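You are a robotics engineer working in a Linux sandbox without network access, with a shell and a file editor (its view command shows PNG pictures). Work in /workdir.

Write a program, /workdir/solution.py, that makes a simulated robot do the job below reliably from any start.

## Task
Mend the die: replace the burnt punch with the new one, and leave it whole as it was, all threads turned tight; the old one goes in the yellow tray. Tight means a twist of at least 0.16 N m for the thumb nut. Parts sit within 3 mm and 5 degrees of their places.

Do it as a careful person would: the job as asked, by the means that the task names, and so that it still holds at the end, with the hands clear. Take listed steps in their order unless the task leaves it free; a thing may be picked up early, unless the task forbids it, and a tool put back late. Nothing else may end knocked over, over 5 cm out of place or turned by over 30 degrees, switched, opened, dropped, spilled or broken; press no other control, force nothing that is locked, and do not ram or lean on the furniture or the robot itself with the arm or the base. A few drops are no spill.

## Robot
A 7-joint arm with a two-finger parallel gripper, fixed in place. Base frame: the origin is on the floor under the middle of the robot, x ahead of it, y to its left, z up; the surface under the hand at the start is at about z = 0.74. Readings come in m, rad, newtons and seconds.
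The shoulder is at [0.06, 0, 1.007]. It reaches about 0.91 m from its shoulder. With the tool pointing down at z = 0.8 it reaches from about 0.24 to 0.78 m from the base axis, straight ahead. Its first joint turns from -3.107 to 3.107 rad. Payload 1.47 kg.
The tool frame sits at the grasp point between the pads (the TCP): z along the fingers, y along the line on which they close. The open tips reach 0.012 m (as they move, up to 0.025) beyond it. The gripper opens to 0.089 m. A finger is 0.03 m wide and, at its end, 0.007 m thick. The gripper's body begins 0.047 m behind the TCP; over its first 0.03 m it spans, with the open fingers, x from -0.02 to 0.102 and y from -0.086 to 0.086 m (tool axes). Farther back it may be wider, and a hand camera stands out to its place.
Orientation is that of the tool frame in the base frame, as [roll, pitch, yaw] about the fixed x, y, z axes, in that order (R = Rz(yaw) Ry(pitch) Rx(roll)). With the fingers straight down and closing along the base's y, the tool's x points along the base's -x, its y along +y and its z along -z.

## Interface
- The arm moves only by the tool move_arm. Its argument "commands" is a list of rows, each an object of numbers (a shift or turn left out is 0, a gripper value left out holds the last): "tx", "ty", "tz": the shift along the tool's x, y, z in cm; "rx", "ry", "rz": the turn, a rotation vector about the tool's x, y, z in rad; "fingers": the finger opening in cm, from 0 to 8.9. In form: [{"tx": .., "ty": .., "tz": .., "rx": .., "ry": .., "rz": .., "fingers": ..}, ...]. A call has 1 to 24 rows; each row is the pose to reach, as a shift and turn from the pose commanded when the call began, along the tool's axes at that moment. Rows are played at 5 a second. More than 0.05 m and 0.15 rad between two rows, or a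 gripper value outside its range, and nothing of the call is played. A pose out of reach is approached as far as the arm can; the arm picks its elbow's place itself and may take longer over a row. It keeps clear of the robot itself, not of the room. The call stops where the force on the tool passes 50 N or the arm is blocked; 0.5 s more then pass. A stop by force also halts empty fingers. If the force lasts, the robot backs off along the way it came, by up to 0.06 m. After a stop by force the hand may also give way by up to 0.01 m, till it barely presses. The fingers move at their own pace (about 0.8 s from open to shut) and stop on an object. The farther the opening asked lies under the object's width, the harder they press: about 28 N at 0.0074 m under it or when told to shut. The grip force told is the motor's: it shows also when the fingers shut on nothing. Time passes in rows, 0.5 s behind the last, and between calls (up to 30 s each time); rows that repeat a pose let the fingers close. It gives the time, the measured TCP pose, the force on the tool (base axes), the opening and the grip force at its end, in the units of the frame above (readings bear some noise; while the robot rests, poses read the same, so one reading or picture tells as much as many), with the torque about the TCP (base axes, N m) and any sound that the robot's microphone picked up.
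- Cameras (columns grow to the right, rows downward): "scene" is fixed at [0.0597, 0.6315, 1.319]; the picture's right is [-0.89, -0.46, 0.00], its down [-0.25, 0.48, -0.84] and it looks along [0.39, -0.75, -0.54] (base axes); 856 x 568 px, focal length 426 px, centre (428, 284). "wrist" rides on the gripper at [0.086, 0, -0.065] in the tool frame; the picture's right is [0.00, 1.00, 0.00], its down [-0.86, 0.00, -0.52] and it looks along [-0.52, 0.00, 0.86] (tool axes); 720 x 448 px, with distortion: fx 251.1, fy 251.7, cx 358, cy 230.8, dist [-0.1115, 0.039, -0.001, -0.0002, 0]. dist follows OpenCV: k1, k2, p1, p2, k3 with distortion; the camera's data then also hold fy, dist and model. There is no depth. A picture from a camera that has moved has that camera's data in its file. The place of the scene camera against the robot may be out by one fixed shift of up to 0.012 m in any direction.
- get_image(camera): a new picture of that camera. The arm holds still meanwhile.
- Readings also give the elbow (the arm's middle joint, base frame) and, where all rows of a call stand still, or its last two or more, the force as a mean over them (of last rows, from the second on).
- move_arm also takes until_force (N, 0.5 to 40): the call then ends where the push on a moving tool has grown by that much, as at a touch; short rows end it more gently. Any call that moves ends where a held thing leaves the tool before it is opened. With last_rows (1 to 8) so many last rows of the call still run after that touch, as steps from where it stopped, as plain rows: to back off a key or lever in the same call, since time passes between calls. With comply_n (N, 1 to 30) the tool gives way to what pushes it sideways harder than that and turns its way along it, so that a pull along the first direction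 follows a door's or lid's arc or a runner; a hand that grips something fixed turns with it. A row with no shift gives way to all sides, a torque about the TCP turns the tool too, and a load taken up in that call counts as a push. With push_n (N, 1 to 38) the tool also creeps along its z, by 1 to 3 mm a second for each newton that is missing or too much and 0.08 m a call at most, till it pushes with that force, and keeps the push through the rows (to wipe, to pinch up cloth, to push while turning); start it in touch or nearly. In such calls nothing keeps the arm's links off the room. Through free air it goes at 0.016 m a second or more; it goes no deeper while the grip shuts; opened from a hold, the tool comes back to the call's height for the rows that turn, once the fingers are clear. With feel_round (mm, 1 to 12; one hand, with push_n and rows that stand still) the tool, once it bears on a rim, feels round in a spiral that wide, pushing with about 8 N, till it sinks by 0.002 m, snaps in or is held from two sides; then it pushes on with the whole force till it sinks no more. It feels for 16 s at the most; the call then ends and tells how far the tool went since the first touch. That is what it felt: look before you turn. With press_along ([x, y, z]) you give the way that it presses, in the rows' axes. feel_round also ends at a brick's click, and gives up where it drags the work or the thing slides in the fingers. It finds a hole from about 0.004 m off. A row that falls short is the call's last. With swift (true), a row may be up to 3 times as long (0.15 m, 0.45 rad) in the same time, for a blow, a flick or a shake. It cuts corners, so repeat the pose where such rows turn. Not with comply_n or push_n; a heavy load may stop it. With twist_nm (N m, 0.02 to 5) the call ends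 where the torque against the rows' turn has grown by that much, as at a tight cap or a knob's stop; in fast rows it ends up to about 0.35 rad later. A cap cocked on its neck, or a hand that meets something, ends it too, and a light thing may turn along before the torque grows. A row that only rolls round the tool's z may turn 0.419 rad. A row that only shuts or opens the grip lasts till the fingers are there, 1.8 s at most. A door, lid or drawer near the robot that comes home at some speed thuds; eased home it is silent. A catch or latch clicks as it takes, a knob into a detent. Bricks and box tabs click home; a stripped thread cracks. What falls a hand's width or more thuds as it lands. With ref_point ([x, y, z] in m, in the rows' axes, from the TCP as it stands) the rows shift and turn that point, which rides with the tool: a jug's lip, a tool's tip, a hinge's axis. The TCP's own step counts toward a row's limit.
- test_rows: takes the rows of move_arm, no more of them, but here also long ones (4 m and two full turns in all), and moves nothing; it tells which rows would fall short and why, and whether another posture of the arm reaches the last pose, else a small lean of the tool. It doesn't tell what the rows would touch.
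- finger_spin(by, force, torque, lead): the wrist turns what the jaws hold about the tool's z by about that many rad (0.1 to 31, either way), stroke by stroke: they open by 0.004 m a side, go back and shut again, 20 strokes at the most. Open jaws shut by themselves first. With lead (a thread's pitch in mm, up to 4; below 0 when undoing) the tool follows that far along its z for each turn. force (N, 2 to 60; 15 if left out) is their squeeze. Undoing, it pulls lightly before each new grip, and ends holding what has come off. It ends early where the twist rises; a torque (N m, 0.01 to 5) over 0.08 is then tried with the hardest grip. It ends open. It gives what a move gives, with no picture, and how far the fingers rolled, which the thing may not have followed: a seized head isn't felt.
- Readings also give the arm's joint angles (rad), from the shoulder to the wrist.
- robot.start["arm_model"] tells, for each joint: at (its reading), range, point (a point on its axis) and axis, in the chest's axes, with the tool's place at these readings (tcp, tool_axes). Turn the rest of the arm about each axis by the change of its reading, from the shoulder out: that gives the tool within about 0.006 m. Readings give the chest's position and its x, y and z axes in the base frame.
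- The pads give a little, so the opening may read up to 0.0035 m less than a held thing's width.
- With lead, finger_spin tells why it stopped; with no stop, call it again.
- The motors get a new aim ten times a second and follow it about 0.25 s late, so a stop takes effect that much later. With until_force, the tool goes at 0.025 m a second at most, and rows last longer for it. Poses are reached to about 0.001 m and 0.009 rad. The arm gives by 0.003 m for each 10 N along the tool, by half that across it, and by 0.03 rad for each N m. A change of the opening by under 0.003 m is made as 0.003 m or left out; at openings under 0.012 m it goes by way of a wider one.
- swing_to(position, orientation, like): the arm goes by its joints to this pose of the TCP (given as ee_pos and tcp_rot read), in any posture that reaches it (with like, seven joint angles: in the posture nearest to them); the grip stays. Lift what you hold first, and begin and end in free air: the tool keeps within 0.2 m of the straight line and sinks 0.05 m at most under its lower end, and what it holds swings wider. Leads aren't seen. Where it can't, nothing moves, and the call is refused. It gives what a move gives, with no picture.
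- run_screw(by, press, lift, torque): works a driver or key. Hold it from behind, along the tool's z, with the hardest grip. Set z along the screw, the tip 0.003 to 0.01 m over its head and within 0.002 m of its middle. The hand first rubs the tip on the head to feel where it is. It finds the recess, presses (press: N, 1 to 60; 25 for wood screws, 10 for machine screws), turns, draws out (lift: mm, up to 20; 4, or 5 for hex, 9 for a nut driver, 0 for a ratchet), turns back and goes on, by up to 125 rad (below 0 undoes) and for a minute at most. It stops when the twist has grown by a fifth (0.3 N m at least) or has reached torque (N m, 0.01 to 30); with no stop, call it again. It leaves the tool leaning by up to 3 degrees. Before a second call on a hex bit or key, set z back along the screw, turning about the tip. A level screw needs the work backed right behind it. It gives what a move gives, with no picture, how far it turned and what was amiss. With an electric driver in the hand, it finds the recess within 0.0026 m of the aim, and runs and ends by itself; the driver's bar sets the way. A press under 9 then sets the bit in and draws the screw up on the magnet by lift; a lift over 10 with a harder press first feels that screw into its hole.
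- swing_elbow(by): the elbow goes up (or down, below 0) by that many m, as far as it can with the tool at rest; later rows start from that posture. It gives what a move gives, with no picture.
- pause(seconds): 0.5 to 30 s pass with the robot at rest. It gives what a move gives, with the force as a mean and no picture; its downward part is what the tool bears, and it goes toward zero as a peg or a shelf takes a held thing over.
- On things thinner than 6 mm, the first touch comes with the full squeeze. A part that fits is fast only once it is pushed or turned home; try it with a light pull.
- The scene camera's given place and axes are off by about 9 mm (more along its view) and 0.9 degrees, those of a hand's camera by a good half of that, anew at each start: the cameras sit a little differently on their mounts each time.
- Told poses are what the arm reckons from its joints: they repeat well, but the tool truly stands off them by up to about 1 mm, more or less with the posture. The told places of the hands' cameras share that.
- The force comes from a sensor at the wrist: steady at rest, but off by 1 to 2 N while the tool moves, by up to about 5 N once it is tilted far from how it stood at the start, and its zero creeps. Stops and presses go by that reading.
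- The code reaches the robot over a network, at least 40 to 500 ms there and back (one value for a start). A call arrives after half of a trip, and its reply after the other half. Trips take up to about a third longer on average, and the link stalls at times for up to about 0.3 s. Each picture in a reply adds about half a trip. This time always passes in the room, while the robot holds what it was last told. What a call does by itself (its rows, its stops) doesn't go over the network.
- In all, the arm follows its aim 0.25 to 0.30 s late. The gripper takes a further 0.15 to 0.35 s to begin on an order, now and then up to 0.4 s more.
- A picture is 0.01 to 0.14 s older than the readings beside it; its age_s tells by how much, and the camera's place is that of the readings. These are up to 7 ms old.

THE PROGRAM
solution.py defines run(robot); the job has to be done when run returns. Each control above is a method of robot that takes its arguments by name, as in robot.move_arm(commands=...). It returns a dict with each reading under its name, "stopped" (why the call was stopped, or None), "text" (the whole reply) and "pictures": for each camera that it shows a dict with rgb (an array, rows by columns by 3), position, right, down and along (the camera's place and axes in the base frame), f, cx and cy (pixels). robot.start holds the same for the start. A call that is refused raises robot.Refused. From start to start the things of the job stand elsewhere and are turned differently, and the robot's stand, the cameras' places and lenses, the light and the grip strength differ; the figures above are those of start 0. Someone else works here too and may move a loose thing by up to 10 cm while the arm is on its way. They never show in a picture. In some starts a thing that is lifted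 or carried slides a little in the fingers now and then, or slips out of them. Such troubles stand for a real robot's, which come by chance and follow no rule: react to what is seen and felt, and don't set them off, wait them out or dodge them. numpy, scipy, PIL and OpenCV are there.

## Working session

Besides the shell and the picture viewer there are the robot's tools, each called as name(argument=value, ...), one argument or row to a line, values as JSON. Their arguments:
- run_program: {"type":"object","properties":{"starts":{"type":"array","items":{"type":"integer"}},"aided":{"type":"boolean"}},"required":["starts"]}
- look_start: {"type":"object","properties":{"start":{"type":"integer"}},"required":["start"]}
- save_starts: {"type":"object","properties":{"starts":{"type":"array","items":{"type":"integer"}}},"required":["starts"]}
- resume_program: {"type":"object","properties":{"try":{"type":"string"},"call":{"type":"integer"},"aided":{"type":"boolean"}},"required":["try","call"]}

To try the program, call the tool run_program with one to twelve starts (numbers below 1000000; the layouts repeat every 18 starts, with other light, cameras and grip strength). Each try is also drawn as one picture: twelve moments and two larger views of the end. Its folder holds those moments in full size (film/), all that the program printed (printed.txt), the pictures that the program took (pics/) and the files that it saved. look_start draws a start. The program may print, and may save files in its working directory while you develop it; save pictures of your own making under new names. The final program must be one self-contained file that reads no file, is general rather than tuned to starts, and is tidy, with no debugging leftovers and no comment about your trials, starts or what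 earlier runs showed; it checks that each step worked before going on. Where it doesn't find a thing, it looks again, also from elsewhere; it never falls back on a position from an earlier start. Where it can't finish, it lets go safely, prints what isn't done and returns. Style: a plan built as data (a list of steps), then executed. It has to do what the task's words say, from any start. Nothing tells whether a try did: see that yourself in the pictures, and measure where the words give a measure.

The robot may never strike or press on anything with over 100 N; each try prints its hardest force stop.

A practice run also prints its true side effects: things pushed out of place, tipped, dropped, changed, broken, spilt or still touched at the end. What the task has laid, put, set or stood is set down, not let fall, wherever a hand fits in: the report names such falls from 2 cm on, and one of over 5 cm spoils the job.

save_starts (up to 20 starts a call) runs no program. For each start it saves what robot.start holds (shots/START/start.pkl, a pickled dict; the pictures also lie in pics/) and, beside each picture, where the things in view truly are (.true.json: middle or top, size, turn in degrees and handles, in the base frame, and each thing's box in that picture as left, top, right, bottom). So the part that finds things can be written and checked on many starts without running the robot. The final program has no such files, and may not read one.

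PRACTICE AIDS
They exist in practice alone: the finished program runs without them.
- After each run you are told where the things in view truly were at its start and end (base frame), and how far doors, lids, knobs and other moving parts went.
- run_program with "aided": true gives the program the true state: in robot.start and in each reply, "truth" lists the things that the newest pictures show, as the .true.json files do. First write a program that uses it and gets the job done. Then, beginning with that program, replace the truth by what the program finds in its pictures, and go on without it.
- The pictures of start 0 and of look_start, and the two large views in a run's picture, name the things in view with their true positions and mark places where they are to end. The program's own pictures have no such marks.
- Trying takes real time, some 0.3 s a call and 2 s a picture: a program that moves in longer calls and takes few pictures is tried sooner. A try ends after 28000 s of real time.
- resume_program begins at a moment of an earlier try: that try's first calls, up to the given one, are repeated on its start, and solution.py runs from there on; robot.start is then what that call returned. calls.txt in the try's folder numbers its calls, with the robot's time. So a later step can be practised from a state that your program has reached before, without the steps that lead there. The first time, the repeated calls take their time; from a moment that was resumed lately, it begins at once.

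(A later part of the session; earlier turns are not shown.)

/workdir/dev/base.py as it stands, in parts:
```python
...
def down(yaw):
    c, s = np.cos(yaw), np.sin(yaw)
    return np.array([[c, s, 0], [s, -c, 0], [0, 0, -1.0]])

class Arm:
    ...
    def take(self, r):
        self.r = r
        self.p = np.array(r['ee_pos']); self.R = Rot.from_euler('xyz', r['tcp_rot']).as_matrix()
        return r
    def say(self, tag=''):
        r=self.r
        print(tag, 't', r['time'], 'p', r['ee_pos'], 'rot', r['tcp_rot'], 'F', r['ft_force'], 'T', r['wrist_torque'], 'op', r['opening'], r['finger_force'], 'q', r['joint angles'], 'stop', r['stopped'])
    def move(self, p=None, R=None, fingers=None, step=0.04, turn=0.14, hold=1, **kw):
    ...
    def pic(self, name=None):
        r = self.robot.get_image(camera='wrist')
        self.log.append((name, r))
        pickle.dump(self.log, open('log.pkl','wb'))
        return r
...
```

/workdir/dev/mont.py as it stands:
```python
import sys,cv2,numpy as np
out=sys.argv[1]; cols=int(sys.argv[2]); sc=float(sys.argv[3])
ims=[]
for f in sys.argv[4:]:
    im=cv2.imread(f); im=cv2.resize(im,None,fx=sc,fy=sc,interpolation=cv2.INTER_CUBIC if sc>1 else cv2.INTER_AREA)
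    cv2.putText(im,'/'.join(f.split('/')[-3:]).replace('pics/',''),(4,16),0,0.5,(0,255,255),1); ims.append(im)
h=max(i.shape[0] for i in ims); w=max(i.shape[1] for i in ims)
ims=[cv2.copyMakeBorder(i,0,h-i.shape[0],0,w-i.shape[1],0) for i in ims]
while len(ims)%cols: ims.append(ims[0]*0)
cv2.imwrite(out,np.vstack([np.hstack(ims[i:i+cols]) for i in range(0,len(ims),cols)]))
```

run_program(
  starts=[12],
  aided=true,
)

```text
start 12: the program ran to its end; ended at 231 s after 16 calls; force stops 0; side effects: none; picture: runs/003_start12/film.png
truly, at the start (base frame, m): flange pilot middle [0.61, 0.09, 0.775], turned -90.0 degrees; punch plate middle [0.61, 0.09, 0.832], turned -90.0 degrees; black backing bar middle [0.61, 0.09, 0.862], turned -90.0 degrees; blue top plate middle [0.61, 0.09, 0.874], turned -90.0 degrees; silver punch middle [0.61, 0.136, 0.828], turned -90.0 degrees; new punch middle [0.482, 0.154, 0.769], turned 135.0 degrees; die anvil middle [0.61, 0.136, 0.771], turned -90.0 degrees; die spring middle [0.61, 0.178, 0.797], turned -90.0 degrees; die anvil middle [0.61, 0.044, 0.771], turned -90.0 degrees; die spring middle [0.61, 0.002, 0.797], turned -90.0 degrees; thumb nut middle [0.61, 0.178, 0.891], turned -90.0 degrees; thumb nut middle [0.61, 0.002, 0.891], turned -90.0 degrees; burnt punch middle [0.61, 0.044, 0.828], turned -90.0 degrees; yellow tray top [0.543, 0.329, 0.744], turned -86.0 degrees; yellow tray middle [0.543, 0.329, 0.757], turned -86.0 degrees
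truly, at the end (base frame, m): flange pilot middle [0.61, 0.09, 0.775], turned -90.0 degrees; punch plate middle [0.61, 0.09, 0.832], turned -90.0 degrees; black backing bar middle [0.61, 0.09, 0.862], turned -90.0 degrees; blue top plate middle [0.61, 0.09, 0.874], turned -90.0 degrees; silver punch middle [0.61, 0.136, 0.828], turned -90.0 degrees; new punch middle [0.482, 0.154, 0.769], turned 135.0 degrees; die anvil middle [0.61, 0.136, 0.771], turned -90.0 degrees; die spring middle [0.61, 0.178, 0.797], turned -90.0 degrees; die anvil middle [0.61, 0.044, 0.771], turned -90.0 degrees; die spring middle [0.61, 0.002, 0.797], turned -90.0 degrees; thumb nut middle [0.61, 0.178, 0.891], turned -90.0 degrees; thumb nut middle [0.61, 0.002, 0.898], turned -107.0 degrees; burnt punch middle [0.61, 0.044, 0.828], turned -90.0 degrees; yellow tray top [0.543, 0.329, 0.744], turned -86.0 degrees; tape measure middle [0.41, -0.13, 0.773], turned -91.0 degrees; leaflet middle [0.885, 0.212, 0.873], turned -84.0 degrees
0]]
fingers rolled: -6.283
strokes: 3
    {'name': 'thumb nut', 'centre': [0.61, 0.178, 0.891], 'size': [0.032, 0.032, 0.018], 'yaw': -90.0, 'tilt': 0, 'foot_top_z': [0.882, 0.9]}
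    {'name': 'thumb nut', 'centre': [0.61, 0.002, 0.894], 'size': [0.032, 0.032, 0.018], 'yaw': -107.0, 'tilt': 0, 'foot_top_z': [0.885, 0.903]}
time: 157.9
ee_pos: [0.6097, 0.0031, 0.9153]
tcp_rot: [3.131, 0.016, 1.537]
ft_force: [-0.1, 0.0, 0.2]
mean force: [-0.05, 0.05, 0.13]
wrist_torque: [0.01, -0.01, -0.01]
opening: 0.0471
finger_force: 0.1
joint angles: [-0.126, 0.307, 0.154, 1.806, -0.073, 1.025, -1.478]
elbow: [0.1979, -0.0091, 1.271]
chest position: [0.0, -0.0001, 1.0071]
chest axes: [[1.0, 0.0, 0.0], [0.0, 1.0, 0.0], [0.0, 0.0, 1.0]]
fingers rolled: -6.283
strokes: 3
    {'name': 'thumb nut', 'centre': [0.61, 0.178, 0.891], 'size': [0.032, 0.032, 0.018], 'yaw': -90.0, 'tilt': 0, 'foot_top_z': [0.882, 0.9]}
    {'name': 'thumb nut', 'centre': [0.61, 0.002, 0.896], 'size': [0.032, 0.032, 0.018], 'yaw': -107.0, 'tilt': 0, 'foot_top_z': [0.887, 0.905]}
time: 194.5
ee_pos: [0.6097, 0.0026, 0.917]
tcp_rot: [3.131, 0.014, 1.534]
ft_force: [-0.2, 0.1, 0.1]
mean force: [-0.26, 0.17, 0.13]
wrist_torque: [-0.02, -0.01, -0.01]
opening: 0.0477
finger_force: 0.0
joint angles: [-0.14, 0.305, 0.166, 1.805, -0.075, 1.026, -1.477]
elbow: [0.197, -0.0101, 1.2709]
chest position: [0.0, -0.0001, 1.0071]
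chest axes: [[1.0, 0.0, 0.0], [0.0, 1.0, 0.0], [0.0, 0.0, 1.0]]
fingers rolled: -6.283
strokes: 3
    {'name': 'thumb nut', 'centre': [0.61, 0.178, 0.891], 'size': [0.032, 0.032, 0.018], 'yaw': -90.0, 'tilt': 0, 'foot_top_z': [0.882, 0.9]}
    {'name': 'thumb nut', 'centre': [0.61, 0.002, 0.897], 'size': [0.032, 0.032, 0.018], 'yaw': -107.0, 'tilt': 0, 'foot_top_z': [0.888, 0.906]}
time: 229.8
ee_pos: [0.6094, 0.0023, 0.9187]
tcp_rot: [3.117, 0.011, 1.527]
ft_force: [0.1, 0.2, 0.3]
mean force: [0.16, 0.2, 0.2]
wrist_torque: [-0.02, 0.04, -0.01]
opening: 0.0477
finger_force: 0.0
joint angles: [-0.148, 0.293, 0.175, 1.82, -0.073, 1.009, -1.47]
elbow: [0.1941, -0.0111, 1.2731]
chest position: [0.0, -0.0001, 1.0071]
chest axes: [[1.0, 0.0, 0.0], [0.0, 1.0, 0.0], [0.0, 0.0, 1.0]]
fingers rolled: -6.283
strokes: 3
    {'name': 'thumb nut', 'centre': [0.61, 0.178, 0.891], 'size': [0.032, 0.032, 0.018], 'yaw': -90.0, 'tilt': 0, 'foot_top_z': [0.882, 0.9]}
    {'name': 'thumb nut', 'centre': [0.61, 0.002, 0.898], 'size': [0.032, 0.032, 0.018], 'yaw': -107.0, 'tilt': 0, 'foot_top_z': [0.889, 0.907]}
```

```bash
cd /workdir; grep -v -e chest -e elbow -e "0.178" runs/003_start12/printed.txt | head -60; python3 dev/mont.py v/a.png 2 1.2 $(ls runs/003_start12/pics/*wrist.png | sed -n '2p;3p;5p;8p')
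```

```text
 t 3.4 p [0.6106, 0.0015, 1.0] rot [-3.14, 0.002, 1.571] F [-0.2, 0.1, 0.4] T [0.0, -0.02, -0.01] op 0.0501 0.0 q [0.176, 0.262, -0.199, 1.623, 0.052, 1.265, -1.604] stop None
 t 5.0 p [0.6091, 0.0024, 0.9297] rot [3.142, -0.003, 1.573] F [-0.1, 0.1, 0.3] T [-0.01, -0.01, -0.01] op 0.0501 0.0 q [0.169, 0.298, -0.187, 1.775, 0.065, 1.073, -1.613] stop None
 t 6.7 p [0.6109, 0.0022, 0.9091] rot [3.142, -0.003, 1.573] F [-0.4, 0.2, 0.6] T [-0.02, -0.06, 0.01] op 0.0501 0.1 q [0.164, 0.325, -0.182, 1.798, 0.072, 1.023, -1.618] stop None
    {'name': 'thumb nut', 'centre': [0.61, 0.002, 0.891], 'size': [0.032, 0.032, 0.018], 'yaw': -90.0, 'tilt': 0, 'foot_top_z': [0.882, 0.9]}
time: 50.9
ee_pos: [0.61, 0.0022, 0.9111]
tcp_rot: [-3.138, -0.005, 1.55]
ft_force: [0.2, 0.0, 0.2]
mean force: [0.0, 0.03, 0.13]
wrist_torque: [-0.01, 0.03, -0.01]
opening: 0.0483
finger_force: 0.0
joint angles: [0.017, 0.318, -0.017, 1.798, 0.012, 1.03, -1.555]
fingers rolled: -6.283
strokes: 4
    {'name': 'thumb nut', 'centre': [0.61, 0.002, 0.892], 'size': [0.032, 0.032, 0.018], 'yaw': -106.0, 'tilt': 0, 'foot_top_z': [0.883, 0.901]}
time: 86.8
ee_pos: [0.6102, 0.0021, 0.9125]
tcp_rot: [-3.129, 0.002, 1.541]
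ft_force: [-0.2, -0.2, 0.1]
mean force: [-0.24, -0.18, 0.07]
wrist_torque: [0.04, -0.03, 0.0]
opening: 0.0477
finger_force: 0.0
joint angles: [-0.061, 0.325, 0.073, 1.782, -0.028, 1.047, -1.518]
fingers rolled: -6.283
strokes: 3
    {'name': 'thumb nut', 'centre': [0.61, 0.002, 0.893], 'size': [0.032, 0.032, 0.018], 'yaw': -106.0, 'tilt': 0, 'foot_top_z': [0.884, 0.902]}
time: 122.2
ee_pos: [0.6101, 0.0024, 0.9131]
tcp_rot: [-3.136, 0.009, 1.54]
ft_force: [-0.3, -0.1, 0.2]
mean force: [-0.35, -0.08, 0.19]
wrist_torque: [0.02, -0.03, 0.0]
opening: 0.0471
finger_force: 0.0
joint angles: [-0.106, 0.319, 0.127, 1.791, -0.056, 1.038, -1.496]
fingers rolled: -6.283
strokes: 3
    {'name': 'thumb nut', 'centre': [0.61, 0.002, 0.894], 'size': [0.032, 0.032, 0.018], 'yaw': -107.0, 'tilt': 0, 'foot_top_z': [0.885, 0.903]}
time: 157.9
ee_pos: [0.6097, 0.0031, 0.9153]
tcp_rot: [3.131, 0.016, 1.537]
ft_force: [-0.1, 0.0, 0.2]
mean force: [-0.05, 0.05, 0.13]
wrist_torque: [0.01, -0.01, -0.01]
opening: 0.0471
finger_force: 0.1
joint angles: [-0.126, 0.307, 0.154, 1.806, -0.073, 1.025, -1.478]
fingers rolled: -6.283
strokes: 3
    {'name': 'thumb nut', 'centre': [0.61, 0.002, 0.896], 'size': [0.032, 0.032, 0.018], 'yaw': -107.0, 'tilt': 0, 'foot_top_z': [0.887, 0.905]}
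time: 194.5
ee_pos: [0.6097, 0.0026, 0.917]
tcp_rot: [3.131, 0.014, 1.534]
ft_force: [-0.2, 0.1, 0.1]
mean force: [-0.26, 0.17, 0.13]
wrist_torque: [-0.02, -0.01, -0.01]
opening: 0.0477
finger_force: 0.0
```

View /workdir/v/a.png

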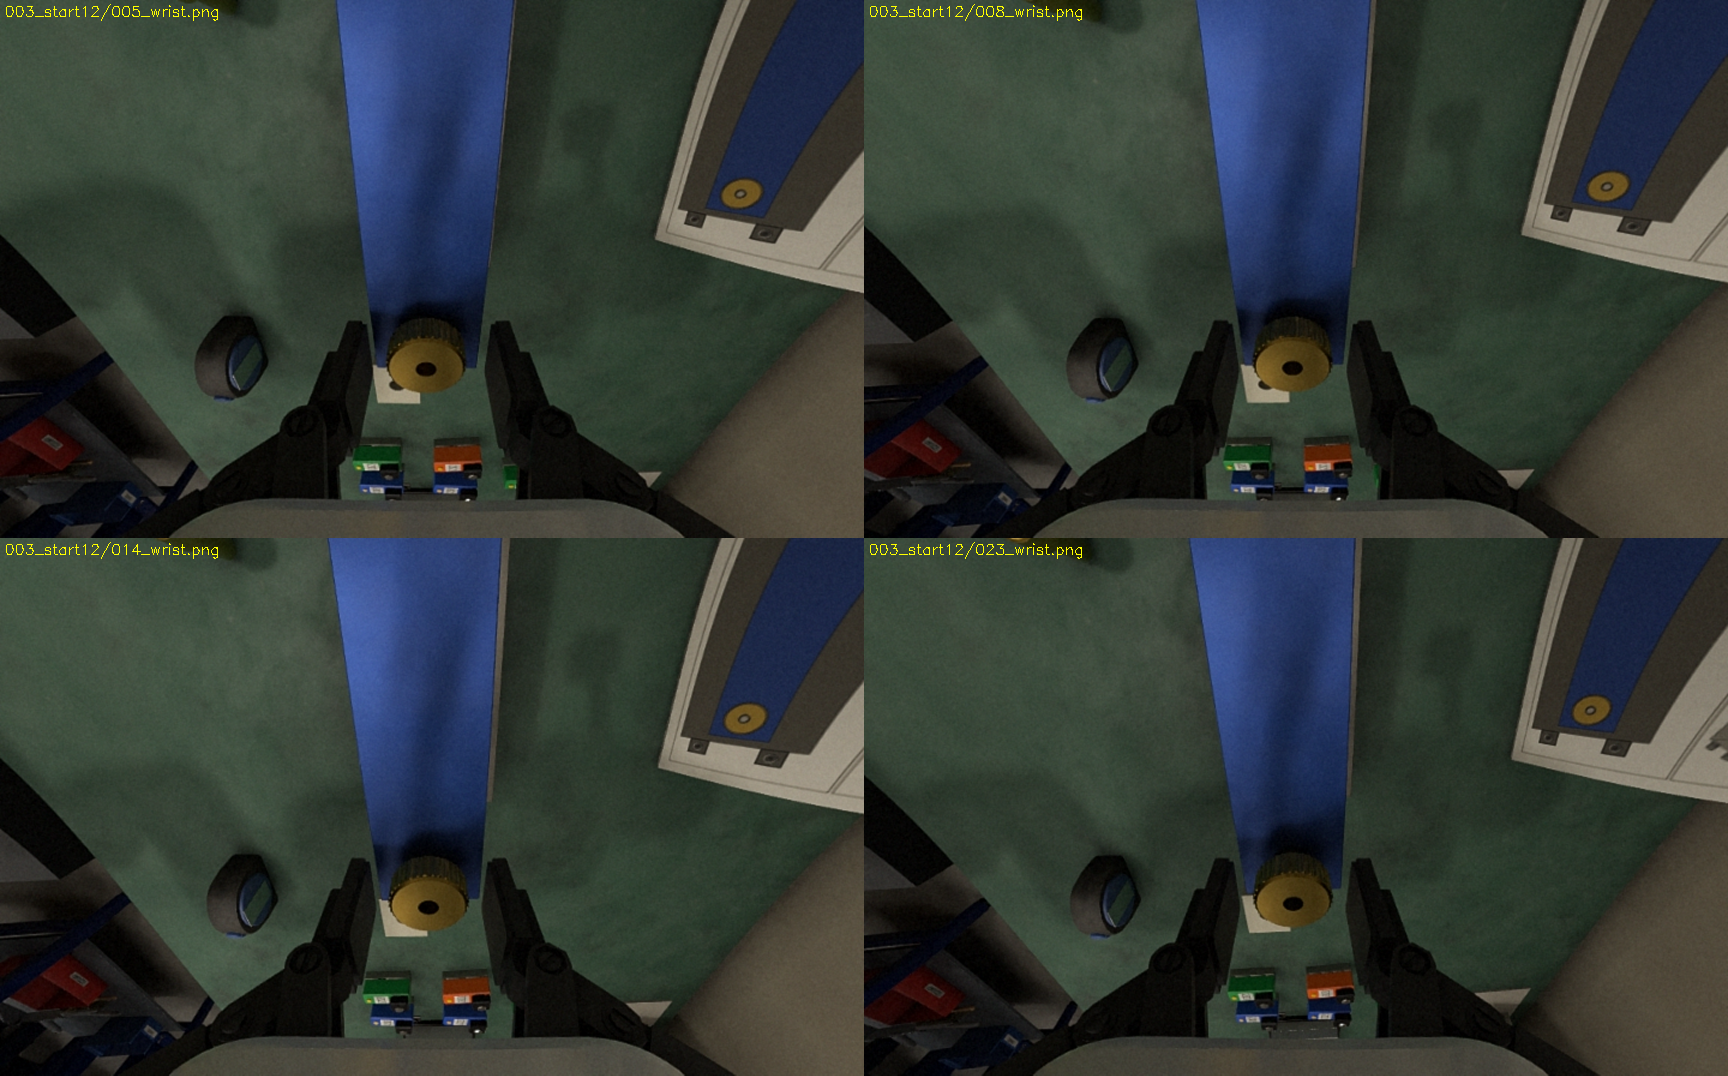

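```bash
cd /workdir; cat dev/base.py > solution.py; cat >> solution.py <<'EOF'
def show(a, names=('thumb nut',)):
    r=a.pic()
    for t in r['truth']:
        if t['name'] in names: print('   ', t)
def brief(r):
    print(' | '.join(l for l in r['text'].split('\n') if not l.startswith(('chest','elbow'))))
def run(robot):
    a = Arm(robot)
    r=a.take(robot.finger_spin(by=-31, force=15, lead=-1.25)); brief(r); print({k:v for k,v in r.items() if k not in('text','truth')}); show(a)
    a.move(a.p+[0,0,0.03],step=0.005, until_force=8); a.say(); show(a)
EOF
```

```text
(no output)
```

resume_program(
  try="003_start12",
  call=15,
  aided=true,
)

```text
start 12: the program ran to its end; ended at 308 s after 4 calls; force stops 0; side effects: none; picture: runs/004_start12/film.png
truly, at the start (base frame, m): flange pilot middle [0.61, 0.09, 0.775], turned -90.0 degrees; punch plate middle [0.61, 0.09, 0.832], turned -90.0 degrees; black backing bar middle [0.61, 0.09, 0.862], turned -90.0 degrees; blue top plate middle [0.61, 0.09, 0.874], turned -90.0 degrees; silver punch middle [0.61, 0.136, 0.828], turned -90.0 degrees; new punch middle [0.482, 0.154, 0.769], turned 135.0 degrees; die anvil middle [0.61, 0.136, 0.771], turned -90.0 degrees; die spring middle [0.61, 0.178, 0.797], turned -90.0 degrees; die anvil middle [0.61, 0.044, 0.771], turned -90.0 degrees; die spring middle [0.61, 0.002, 0.797], turned -90.0 degrees; thumb nut middle [0.61, 0.178, 0.891], turned -90.0 degrees; thumb nut middle [0.61, 0.002, 0.891], turned -90.0 degrees; burnt punch middle [0.61, 0.044, 0.828], turned -90.0 degrees; yellow tray top [0.543, 0.329, 0.744], turned -86.0 degrees; yellow tray middle [0.543, 0.329, 0.757], turned -86.0 degrees
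truly, at the end (base frame, m): flange pilot middle [0.61, 0.09, 0.775], turned -90.0 degrees; punch plate middle [0.61, 0.09, 0.832], turned -90.0 degrees; black backing bar middle [0.61, 0.09, 0.862], turned -90.0 degrees; blue top plate middle [0.61, 0.09, 0.874], turned -90.0 degrees; silver punch middle [0.61, 0.136, 0.828], turned -90.0 degrees; new punch middle [0.482, 0.154, 0.769], turned 135.0 degrees; die anvil middle [0.61, 0.136, 0.771], turned -90.0 degrees; die spring middle [0.61, 0.178, 0.797], turned -90.0 degrees; die anvil middle [0.61, 0.044, 0.771], turned -90.0 degrees; die spring middle [0.61, 0.002, 0.797], turned -90.0 degrees; thumb nut middle [0.61, 0.178, 0.891], turned -90.0 degrees; thumb nut middle [0.61, 0.003, 0.898], turned 53.0 degrees; burnt punch middle [0.61, 0.044, 0.828], turned -90.0 degrees; yellow tray top [0.543, 0.329, 0.744], turned -86.0 degrees; tape measure middle [0.41, -0.13, 0.773], turned -91.0 degrees; leaflet middle [0.885, 0.212, 0.873], turned -84.0 degrees
time: 303.6 | ee_pos: [0.6091, 0.0025, 0.9211] | tcp_rot: [-3.119, -0.009, -1.574] | ft_force: [0.1, 0.2, 0.6] | mean force: [0.05, 0.18, 0.32] | wrist_torque: [-0.04, 0.02, -0.01] | opening: 0.0471 | finger_force: 0.1 | joint angles: [0.087, 0.288, -0.087, 1.817, 0.019, 1.016, 1.569] | fingers rolled: -10.489 | strokes: 8
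{'stopped': None, 'time': 303.6, 'ee_pos': [0.6091, 0.0025, 0.9211], 'tcp_rot': [-3.119, -0.009, -1.574], 'ft_force': [0.1, 0.2, 0.6], 'mean force': [0.05, 0.18, 0.32], 'wrist_torque': [-0.04, 0.02, -0.01], 'opening': 0.0471, 'finger_force': 0.1, 'joint angles': [0.087, 0.288, -0.087, 1.817, 0.019, 1.016, 1.569], 'elbow': [0.1929, 0.0069, 1.2732], 'chest position': [0.0, -0.0001, 1.0071], 'chest axes': [[1.0, 0.0, 0.0], [0.0, 1.0, 0.0], [0.0, 0.0, 1.0]], 'fingers rolled': -10.489, 'strokes': 8, 'pictures': {}}
    {'name': 'thumb nut', 'centre': [0.61, 0.178, 0.891], 'size': [0.032, 0.032, 0.018], 'yaw': -90.0, 'tilt': 0, 'foot_top_z': [0.882, 0.9]}
    {'name': 'thumb nut', 'centre': [0.61, 0.003, 0.898], 'size': [0.032, 0.032, 0.018], 'yaw': 53.0, 'tilt': 0, 'foot_top_z': [0.889, 0.907]}
 t 306.9 p [0.6091, 0.0026, 0.9516] rot [-3.119, -0.009, -1.574] F [0.0, 0.3, 0.3] T [-0.05, 0.0, -0.02] op 0.0471 0.0 q [0.089, 0.258, -0.089, 1.766, 0.016, 1.094, 1.571] stop None
    {'name': 'thumb nut', 'centre': [0.61, 0.178, 0.891], 'size': [0.032, 0.032, 0.018], 'yaw': -90.0, 'tilt': 0, 'foot_top_z': [0.882, 0.9]}
    {'name': 'thumb nut', 'centre': [0.61, 0.003, 0.898], 'size': [0.032, 0.032, 0.018], 'yaw': 53.0, 'tilt': 0, 'foot_top_z': [0.889, 0.907]}
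```

```bash
cd /workdir; cat runs/004_start12/calls.txt; python3 dev/mont.py v/a.png 2 1.2 $(ls runs/004_start12/pics/*wrist.png | tail -2)
```

```text
1 3.4 s move_arm
2 5.0 s move_arm
3 6.7 s move_arm
4 7.1 s get_image
5 50.9 s finger_spin
6 51.2 s get_image
7 86.8 s finger_spin
8 87.2 s get_image
9 122.2 s finger_spin
10 122.6 s get_image
11 157.9 s finger_spin
12 158.3 s get_image
13 194.5 s finger_spin
14 194.9 s get_image
15 229.8 s finger_spin
16 303.6 s finger_spin
17 304.1 s get_image
18 306.9 s move_arm
19 307.2 s get_image
```

View /workdir/v/a.png

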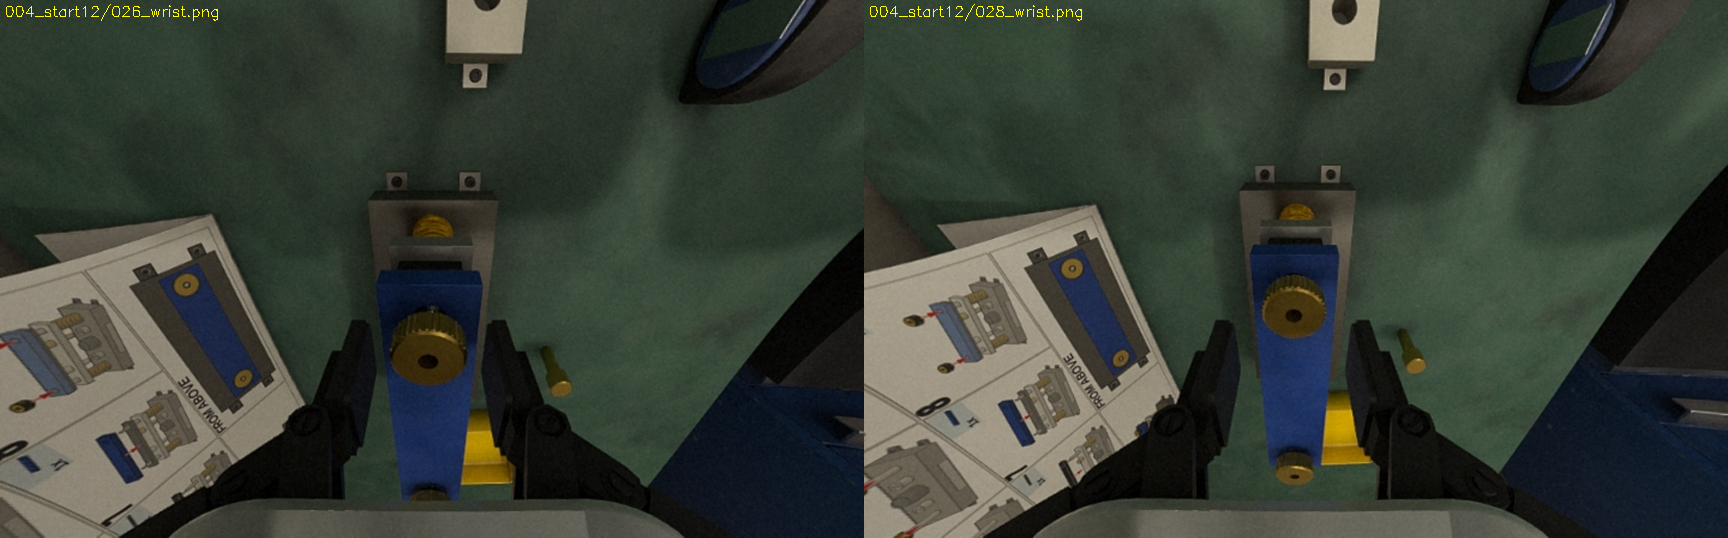

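```bash
cd /workdir; cat >> dev/base.py <<'EOF'
def show(a, names=('thumb nut',)):
    r=a.pic()
    for t in r.get('truth',[]):
        if t['name'] in names: print('   ', t['name'], t.get('centre'), t.get('yaw'), t.get('tilt'))
def brief(r):
    print(' | '.join(l for l in r['text'].split('\n') if not l.startswith(('chest','elbow'))))
def grip(a, w):
    return a.take(a.robot.move_arm(commands=[{'fingers': w*100}]*3))
def roll(a, by, lead=0.0, rate=0.41, **kw):
    n=int(np.ceil(abs(by)/rate))
    rows=[{'rz': by*i/n, 'tz': lead*100*by*i/n/(2*np.pi)} for i in range(1,n+1)]
    return a.take(a.robot.move_arm(commands=rows, **kw))
EOF
cat dev/base.py > solution.py; cat >> solution.py <<'EOF'
def run(robot):
    a = Arm(robot)
    a.move([0.61,0.002,0.916], down(-np.pi/2), step=0.01); a.say()
    grip(a,0.028); a.say('grip')
    a.move(a.p+[0,0,0.01],step=0.002, until_force=8); a.say('lift'); show(a)
    a.move(a.p+[0,0,0.03],step=0.01, until_force=8); a.say('lift'); show(a)
    a.move([0.45,0.0,0.95]); a.say()
    a.move([0.45,0.0,0.78]); a.say()
    a.move([0.45,0.0,0.75], step=0.002, until_force=3); a.say('touch'); show(a)
    grip(a,0.045); a.say('open'); show(a)
    a.move([0.45,0.0,0.95]); show(a)
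    a.move([0.61,0.088,0.93]); show(a)
    a.move([0.61,0.178,0.95], down(np.pi/2)); a.say()
    a.move([0.61,0.178,0.909], step=0.01); a.say()
    for k in range(2):
        grip(a,0.028); a.say('grip'); 
        grip(a,0.04); a.say('open');
        roll(a, 1.57); a.say('roll')
    grip(a,0.028); a.say('grip');
    roll(a, -0.6, rate=0.05); brief(a.r); show(a)
    roll(a, -3, lead=0.00125); brief(a.r); show(a)
EOF
```

```text
(no output)
```

resume_program(
  try="004_start12",
  call=17,
  aided=true,
)

```text
start 12: the program ran to its end; ended at 354 s after 29 calls; force stops 0; side effects: none; picture: runs/005_start12/film.png
truly, at the start (base frame, m): flange pilot middle [0.61, 0.09, 0.775], turned -90.0 degrees; punch plate middle [0.61, 0.09, 0.832], turned -90.0 degrees; black backing bar middle [0.61, 0.09, 0.862], turned -90.0 degrees; blue top plate middle [0.61, 0.09, 0.874], turned -90.0 degrees; silver punch middle [0.61, 0.136, 0.828], turned -90.0 degrees; new punch middle [0.482, 0.154, 0.769], turned 135.0 degrees; die anvil middle [0.61, 0.136, 0.771], turned -90.0 degrees; die spring middle [0.61, 0.178, 0.797], turned -90.0 degrees; die anvil middle [0.61, 0.044, 0.771], turned -90.0 degrees; die spring middle [0.61, 0.002, 0.797], turned -90.0 degrees; thumb nut middle [0.61, 0.178, 0.891], turned -90.0 degrees; thumb nut middle [0.61, 0.002, 0.891], turned -90.0 degrees; burnt punch middle [0.61, 0.044, 0.828], turned -90.0 degrees; yellow tray top [0.543, 0.329, 0.744], turned -86.0 degrees; yellow tray middle [0.543, 0.329, 0.757], turned -86.0 degrees
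truly, at the end (base frame, m): flange pilot middle [0.61, 0.09, 0.775], turned -90.0 degrees; punch plate middle [0.61, 0.09, 0.832], turned -90.0 degrees; black backing bar middle [0.61, 0.09, 0.862], turned -90.0 degrees; blue top plate middle [0.61, 0.09, 0.874], turned -90.0 degrees; new punch middle [0.482, 0.154, 0.769], turned 135.0 degrees; die anvil middle [0.61, 0.136, 0.771], turned -90.0 degrees; die spring middle [0.61, 0.178, 0.797], turned -90.0 degrees; die anvil middle [0.61, 0.044, 0.771], turned -90.0 degrees; die spring middle [0.61, 0.002, 0.797], turned -90.0 degrees; thumb nut middle [0.61, 0.178, 0.891], turned -90.0 degrees; thumb nut middle [0.45, 0.001, 0.749], turned 52.0 degrees; yellow tray top [0.543, 0.329, 0.744], turned -86.0 degrees; yellow tray middle [0.543, 0.329, 0.757], turned -86.0 degrees; leaflet middle [0.885, 0.212, 0.873], turned -84.0 degrees; tape measure middle [0.41, -0.13, 0.773], turned -91.0 degrees
0.891] -90.0 0
    thumb nut [0.45, 0.001, 0.749] 52.0 0
 t 333.8 p [0.6092, 0.1455, 0.9418] rot [-3.14, 0.004, 2.772] F [-0.3, 0.0, 0.3] T [-0.03, -0.03, -0.01] op 0.0453 0.0 q [1.122, 1.543, -2.019, 1.559, 1.543, 2.016, 3.061] stop None
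 t 334.9 p [0.6085, 0.146, 0.9395] rot [3.142, -0.003, 2.779] F [0.0, 0.1, 0.3] T [-0.02, 0.0, -0.01] op 0.0453 0.1 q [1.124, 1.539, -2.012, 1.56, 1.541, 2.014, 3.056] stop None
grip t 336.8 p [0.6096, 0.1463, 0.9396] rot [3.142, -0.003, 2.779] F [0.0, 0.0, 0.4] T [0.0, 0.01, -0.01] op 0.0279 0.0 q [1.122, 1.539, -2.011, 1.555, 1.541, 2.014, 3.058] stop None
open t 338.8 p [0.6096, 0.1463, 0.9396] rot [3.142, -0.003, 2.779] F [0.1, 0.0, 0.3] T [0.01, 0.02, -0.01] op 0.0399 0.3 q [1.122, 1.539, -2.011, 1.555, 1.541, 2.014, 3.058] stop None
roll t 339.9 p [0.6096, 0.1463, 0.9396] rot [3.142, -0.003, 2.779] F [0.1, 0.2, 0.4] T [-0.03, 0.02, -0.01] op 0.0399 0.2 q [1.122, 1.539, -2.011, 1.555, 1.541, 2.014, 3.058] stop None
grip t 342.0 p [0.6096, 0.1463, 0.9396] rot [3.142, -0.003, 2.779] F [0.0, 0.1, 0.3] T [-0.01, 0.02, -0.02] op 0.0279 0.0 q [1.122, 1.539, -2.011, 1.555, 1.541, 2.014, 3.058] stop None
open t 343.9 p [0.6096, 0.1463, 0.9395] rot [3.142, -0.003, 2.779] F [0.0, 0.0, 0.5] T [0.0, 0.02, -0.01] op 0.0399 0.1 q [1.122, 1.539, -2.011, 1.555, 1.541, 2.014, 3.058] stop None
roll t 345.1 p [0.6096, 0.1463, 0.9395] rot [3.142, -0.003, 2.779] F [0.1, 0.2, 0.3] T [-0.03, 0.02, -0.01] op 0.0399 0.0 q [1.122, 1.539, -2.011, 1.555, 1.541, 2.014, 3.058] stop None
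grip t 346.8 p [0.6096, 0.1463, 0.9395] rot [3.142, -0.003, 2.779] F [0.2, 0.3, 0.4] T [-0.04, 0.04, 0.0] op 0.0279 0.0 q [1.122, 1.539, -2.011, 1.555, 1.541, 2.014, 3.058] stop None
time: 350.2 | ee_pos: [0.6092, 0.1461, 0.9393] | tcp_rot: [3.14, -0.002, -2.908] | ft_force: [-0.2, 0.6, 0.4] | wrist_torque: [-0.08, -0.01, -0.01] | opening: 0.0279 | finger_force: 0.1 | joint angles: [1.126, 1.536, -2.007, 1.559, 1.538, 2.009, 2.459] | joints allow a turn about the tool's z of: [0.524, -5.411]
    thumb nut [0.61, 0.178, 0.891] -90.0 0
    thumb nut [0.45, 0.001, 0.749] 52.0 0
time: 353.3 | ee_pos: [0.6093, 0.1466, 0.94] | tcp_rot: [3.138, 0.002, 0.101] | ft_force: [-0.1, 0.4, 0.6] | wrist_torque: [-0.05, -0.01, -0.01] | opening: 0.0279 | finger_force: 0.1 | joint angles: [1.14, 1.506, -1.977, 1.555, 1.503, 1.977, -0.545] | joints allow a turn about the tool's z of: [3.491, -2.443]
    thumb nut [0.61, 0.178, 0.891] -90.0 0
    thumb nut [0.45, 0.001, 0.749] 52.0 0
```

```bash
cd /workdir; cat runs/005_start12/printed.txt; python3 dev/mont.py v/a.png 2 1.2 $(ls runs/005_start12/pics/*wrist.png | tail -8 | head -6)
```

```text
 t 305.6 p [0.6101, 0.0019, 0.9164] rot [-3.138, -0.002, -1.573] F [0.1, 0.5, 0.1] T [-0.08, 0.02, 0.01] op 0.0471 0.1 q [0.08, 0.309, -0.087, 1.796, 0.028, 1.035, 1.557] stop None
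grip t 308.4 p [0.6099, 0.0019, 0.9162] rot [-3.138, -0.002, -1.574] F [0.0, 0.5, -0.1] T [-0.07, 0.04, -0.01] op 0.0315 16.7 q [0.08, 0.309, -0.087, 1.796, 0.028, 1.035, 1.557] stop None
lift t 310.7 p [0.61, 0.002, 0.9261] rot [-3.138, -0.002, -1.574] F [0.1, 0.2, -0.5] T [-0.03, 0.02, -0.01] op 0.0315 16.6 q [0.082, 0.298, -0.087, 1.782, 0.028, 1.059, 1.559] stop None
    thumb nut [0.61, 0.178, 0.891] -90.0 0
    thumb nut [0.61, 0.003, 0.908] 52.0 0
lift t 313.6 p [0.6102, 0.0023, 0.9557] rot [-3.138, -0.002, -1.574] F [-0.4, 0.3, -0.5] T [-0.05, -0.05, -0.01] op 0.0315 16.4 q [0.084, 0.274, -0.089, 1.728, 0.024, 1.138, 1.56] stop None
    thumb nut [0.61, 0.178, 0.891] -90.0 0
    thumb nut [0.61, 0.003, 0.938] 52.0 0
 t 316.3 p [0.4502, -0.0008, 0.9507] rot [-3.14, -0.002, -1.572] F [0.1, 0.2, -0.4] T [-0.03, 0.02, 0.0] op 0.0315 16.9 q [0.087, -0.248, -0.084, 2.349, -0.026, 1.038, 1.593] stop None
 t 318.4 p [0.4493, 0.0001, 0.7802] rot [-3.138, -0.002, -1.574] F [0.1, 0.4, -0.8] T [-0.07, 0.02, -0.01] op 0.0315 16.0 q [0.082, 0.106, -0.079, 2.546, 0.014, 0.485, 1.564] stop None
touch t 321.2 p [0.4497, -0.0001, 0.7671] rot [-3.138, -0.002, -1.573] F [-0.4, 0.0, 1.0] T [-0.01, 0.01, -0.01] op 0.0315 16.3 q [0.08, 0.148, -0.077, 2.546, 0.023, 0.443, 1.559] stop stopped in row 9: the force on the tool changed by as much as was asked; the commanded pose now lies on the row's line, as far along as the tool got
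    thumb nut [0.61, 0.178, 0.891] -90.0 0
    thumb nut [0.45, 0.001, 0.749] 52.0 0
open t 323.7 p [0.4497, -0.0001, 0.7671] rot [-3.138, -0.002, -1.574] F [-0.3, 0.2, 0.6] T [-0.04, -0.04, -0.02] op 0.0453 0.1 q [0.08, 0.148, -0.077, 2.546, 0.023, 0.445, 1.559] stop None
    thumb nut [0.61, 0.178, 0.891] -90.0 0
    thumb nut [0.45, 0.001, 0.749] 52.0 0
    thumb nut [0.61, 0.178, 0.891] -90.0 0
    thumb nut [0.45, 0.001, 0.749] 52.0 0
    thumb nut [0.61, 0.178, 0.891] -90.0 0
    thumb nut [0.45, 0.001, 0.749] 52.0 0
 t 333.8 p [0.6092, 0.1455, 0.9418] rot [-3.14, 0.004, 2.772] F [-0.3, 0.0, 0.3] T [-0.03, -0.03, -0.01] op 0.0453 0.0 q [1.122, 1.543, -2.019, 1.559, 1.543, 2.016, 3.061] stop None
 t 334.9 p [0.6085, 0.146, 0.9395] rot [3.142, -0.003, 2.779] F [0.0, 0.1, 0.3] T [-0.02, 0.0, -0.01] op 0.0453 0.1 q [1.124, 1.539, -2.012, 1.56, 1.541, 2.014, 3.056] stop None
grip t 336.8 p [0.6096, 0.1463, 0.9396] rot [3.142, -0.003, 2.779] F [0.0, 0.0, 0.4] T [0.0, 0.01, -0.01] op 0.0279 0.0 q [1.122, 1.539, -2.011, 1.555, 1.541, 2.014, 3.058] stop None
open t 338.8 p [0.6096, 0.1463, 0.9396] rot [3.142, -0.003, 2.779] F [0.1, 0.0, 0.3] T [0.01, 0.02, -0.01] op 0.0399 0.3 q [1.122, 1.539, -2.011, 1.555, 1.541, 2.014, 3.058] stop None
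roll t 339.9 p [0.6096, 0.1463, 0.9396] rot [3.142, -0.003, 2.779] F [0.1, 0.2, 0.4] T [-0.03, 0.02, -0.01] op 0.0399 0.2 q [1.122, 1.539, -2.011, 1.555, 1.541, 2.014, 3.058] stop None
grip t 342.0 p [0.6096, 0.1463, 0.9396] rot [3.142, -0.003, 2.779] F [0.0, 0.1, 0.3] T [-0.01, 0.02, -0.02] op 0.0279 0.0 q [1.122, 1.539, -2.011, 1.555, 1.541, 2.014, 3.058] stop None
open t 343.9 p [0.6096, 0.1463, 0.9395] rot [3.142, -0.003, 2.779] F [0.0, 0.0, 0.5] T [0.0, 0.02, -0.01] op 0.0399 0.1 q [1.122, 1.539, -2.011, 1.555, 1.541, 2.014, 3.058] stop None
roll t 345.1 p [0.6096, 0.1463, 0.9395] rot [3.142, -0.003, 2.779] F [0.1, 0.2, 0.3] T [-0.03, 0.02, -0.01] op 0.0399 0.0 q [1.122, 1.539, -2.011, 1.555, 1.541, 2.014, 3.058] stop None
grip t 346.8 p [0.6096, 0.1463, 0.9395] rot [3.142, -0.003, 2.779] F [0.2, 0.3, 0.4] T [-0.04, 0.04, 0.0] op 0.0279 0.0 q [1.122, 1.539, -2.011, 1.555, 1.541, 2.014, 3.058] stop None
time: 350.2 | ee_pos: [0.6092, 0.1461, 0.9393] | tcp_rot: [3.14, -0.002, -2.908] | ft_force: [-0.2, 0.6, 0.4] | wrist_torque: [-0.08, -0.01, -0.01] | opening: 0.0279 | finger_force: 0.1 | joint angles: [1.126, 1.536, -2.007, 1.559, 1.538, 2.009, 2.459] | joints allow a turn about the tool's z of: [0.524, -5.411]
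    thumb nut [0.61, 0.178, 0.891] -90.0 0
    thumb nut [0.45, 0.001, 0.749] 52.0 0
time: 353.3 | ee_pos: [0.6093, 0.1466, 0.94] | tcp_rot: [3.138, 0.002, 0.101] | ft_force: [-0.1, 0.4, 0.6] | wrist_torque: [-0.05, -0.01, -0.01] | opening: 0.0279 | finger_force: 0.1 | joint angles: [1.14, 1.506, -1.977, 1.555, 1.503, 1.977, -0.545] | joints allow a turn about the tool's z of: [3.491, -2.443]
    thumb nut [0.61, 0.178, 0.891] -90.0 0
    thumb nut [0.45, 0.001, 0.749] 52.0 0
```

View /workdir/v/a.png

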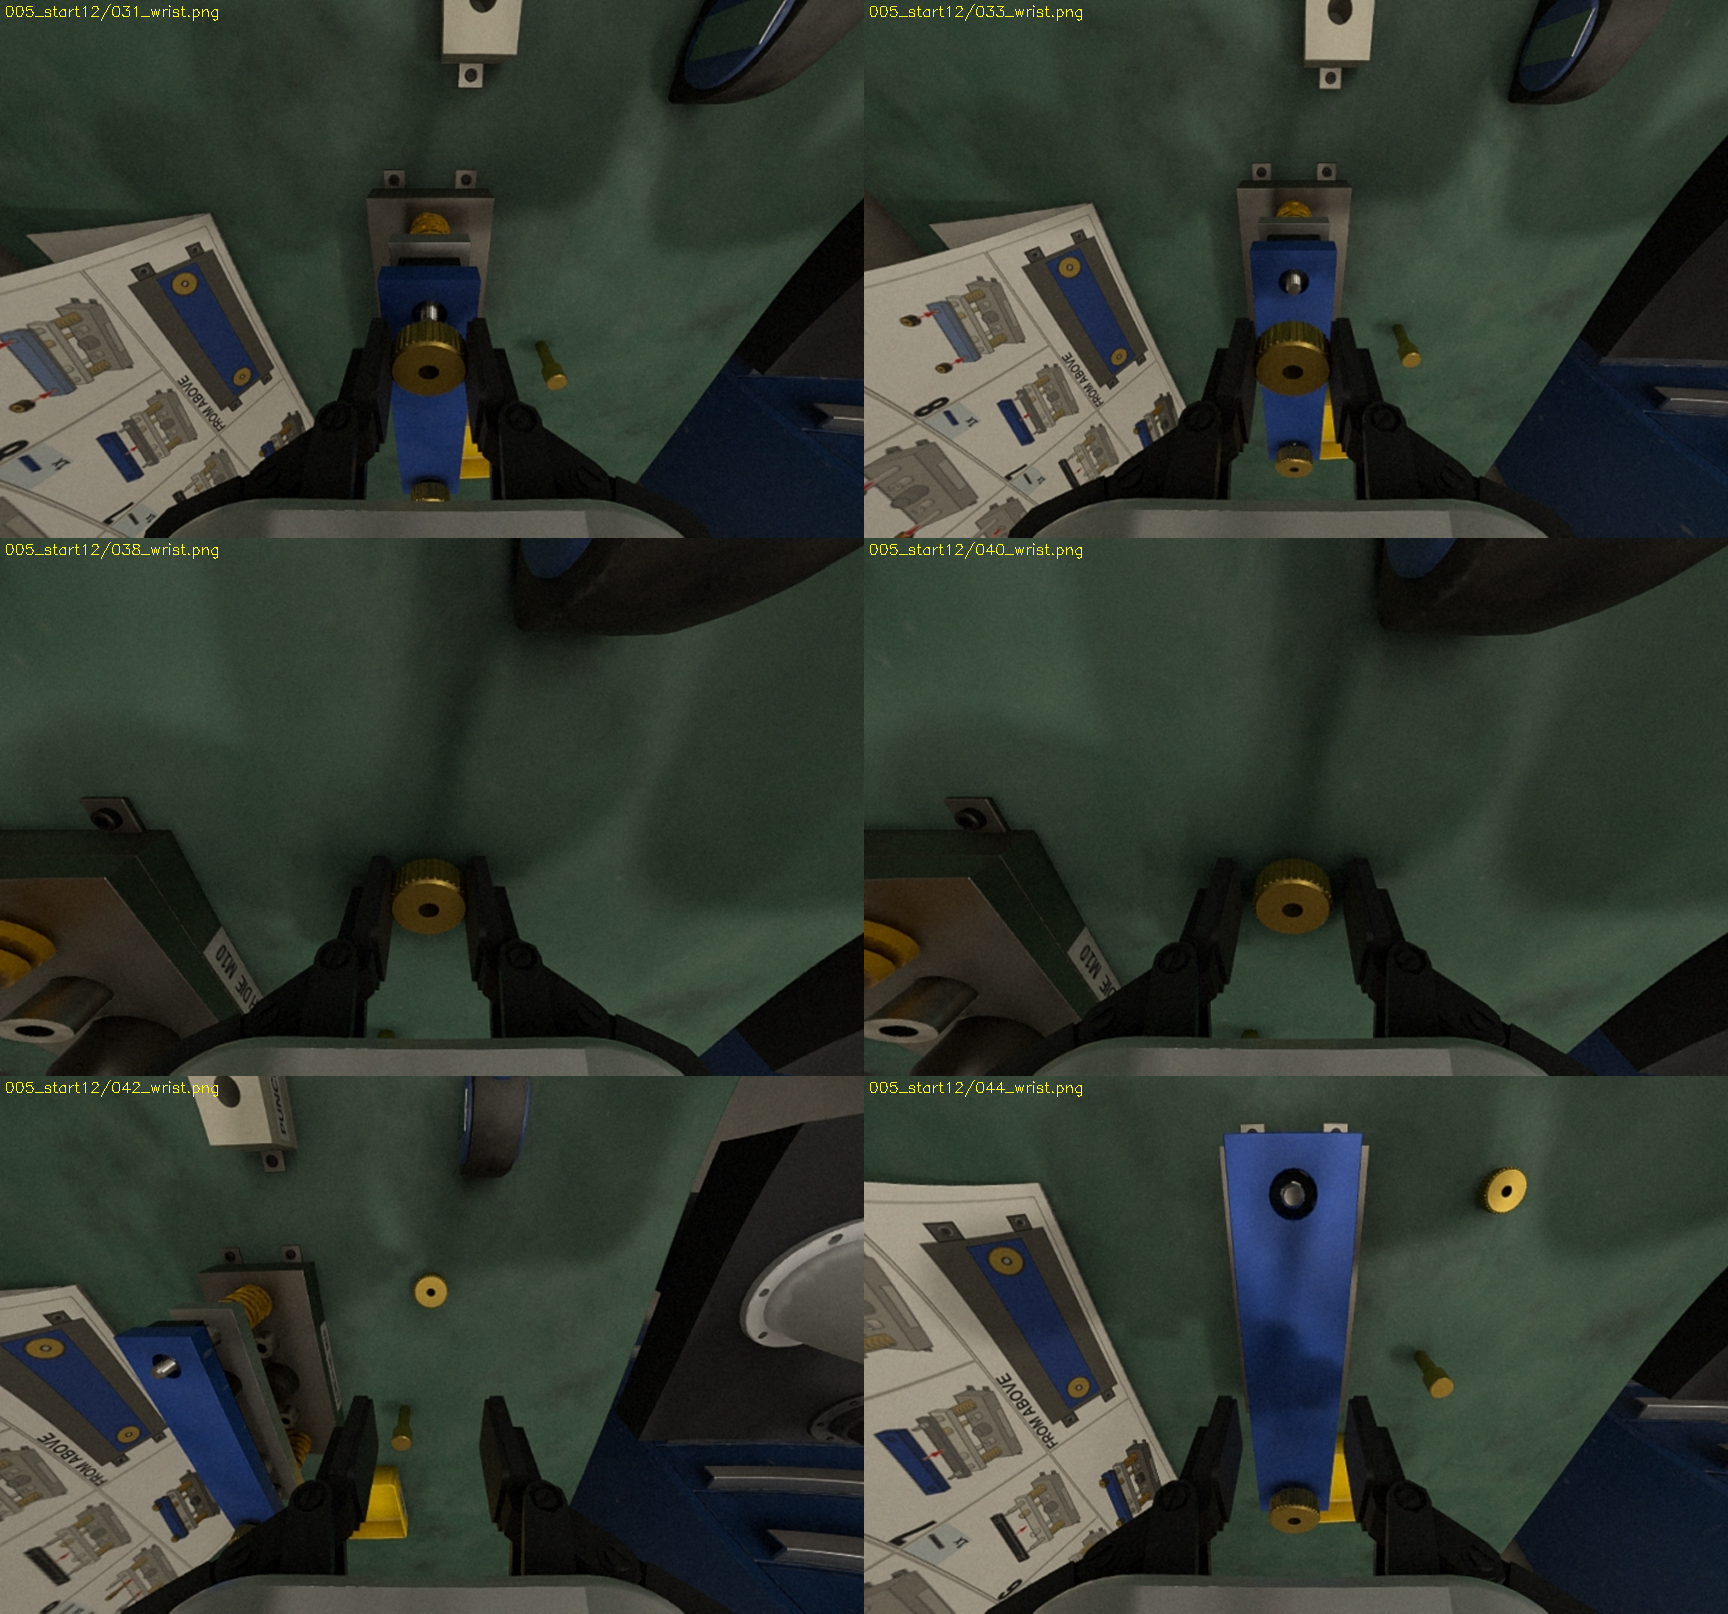

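```bash
cd /workdir; cat runs/005_start12/calls.txt | sed -n '28,36p'; cat >> dev/base.py <<'EOF'
def wrap(x): return (x+np.pi)%(2*np.pi)-np.pi
def yaw_of(a):
    y=np.arctan2(a.R[1,0],a.R[0,0]); ref=np.arctan2(a.p[1],a.p[0]-0.06)-a.r['joint angles'][6]
    return ref+wrap(y-ref)
def goto(a,p,yaw,**kw):
    y0=yaw_of(a)
    while abs(yaw-y0)>2.0:
        y0+=np.sign(yaw-y0)*1.6
        a.move(None,down(y0))
    return a.move(p,down(yaw),**kw)
EOF
cat dev/base.py > solution.py; cat >> solution.py <<'EOF'
def run(robot):
    a = Arm(robot)
    goto(a,[0.61,0.178,0.95], -np.pi/2); a.say()
    goto(a,[0.61,0.178,0.908], -np.pi/2, step=0.01); a.say()
    roll(a, 1.2); a.say('roll')
    grip(a,0.028); a.say('grip');
    for i in range(4):
        roll(a, -0.1, rate=0.05); a.say('break')
    show(a)
    roll(a, -5.0, lead=0.00125); a.say('undo'); show(a)
    for k in range(8):
        grip(a,0.040); a.say('open')
        roll(a, 5.4); a.say('back')
        grip(a,0.028); a.say('grip')
        roll(a, -5.4, lead=0.00125); a.say('undo'); show(a)
        p=a.p.copy()
        if k>=3:
            a.move(p+[0,0,0.004],step=0.001, until_force=4); a.say('pull')
            if not a.r['stopped']: break
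            a.move(p)
    a.move(a.p+[0,0,0.03],step=0.01, until_force=8); a.say('lift'); show(a)
EOF
```

```text
28 323.7 s move_arm
29 324.1 s get_image
30 326.5 s move_arm
31 326.9 s get_image
32 329.2 s move_arm
33 329.6 s get_image
34 333.8 s move_arm
35 334.9 s move_arm
36 336.8 s move_arm
```

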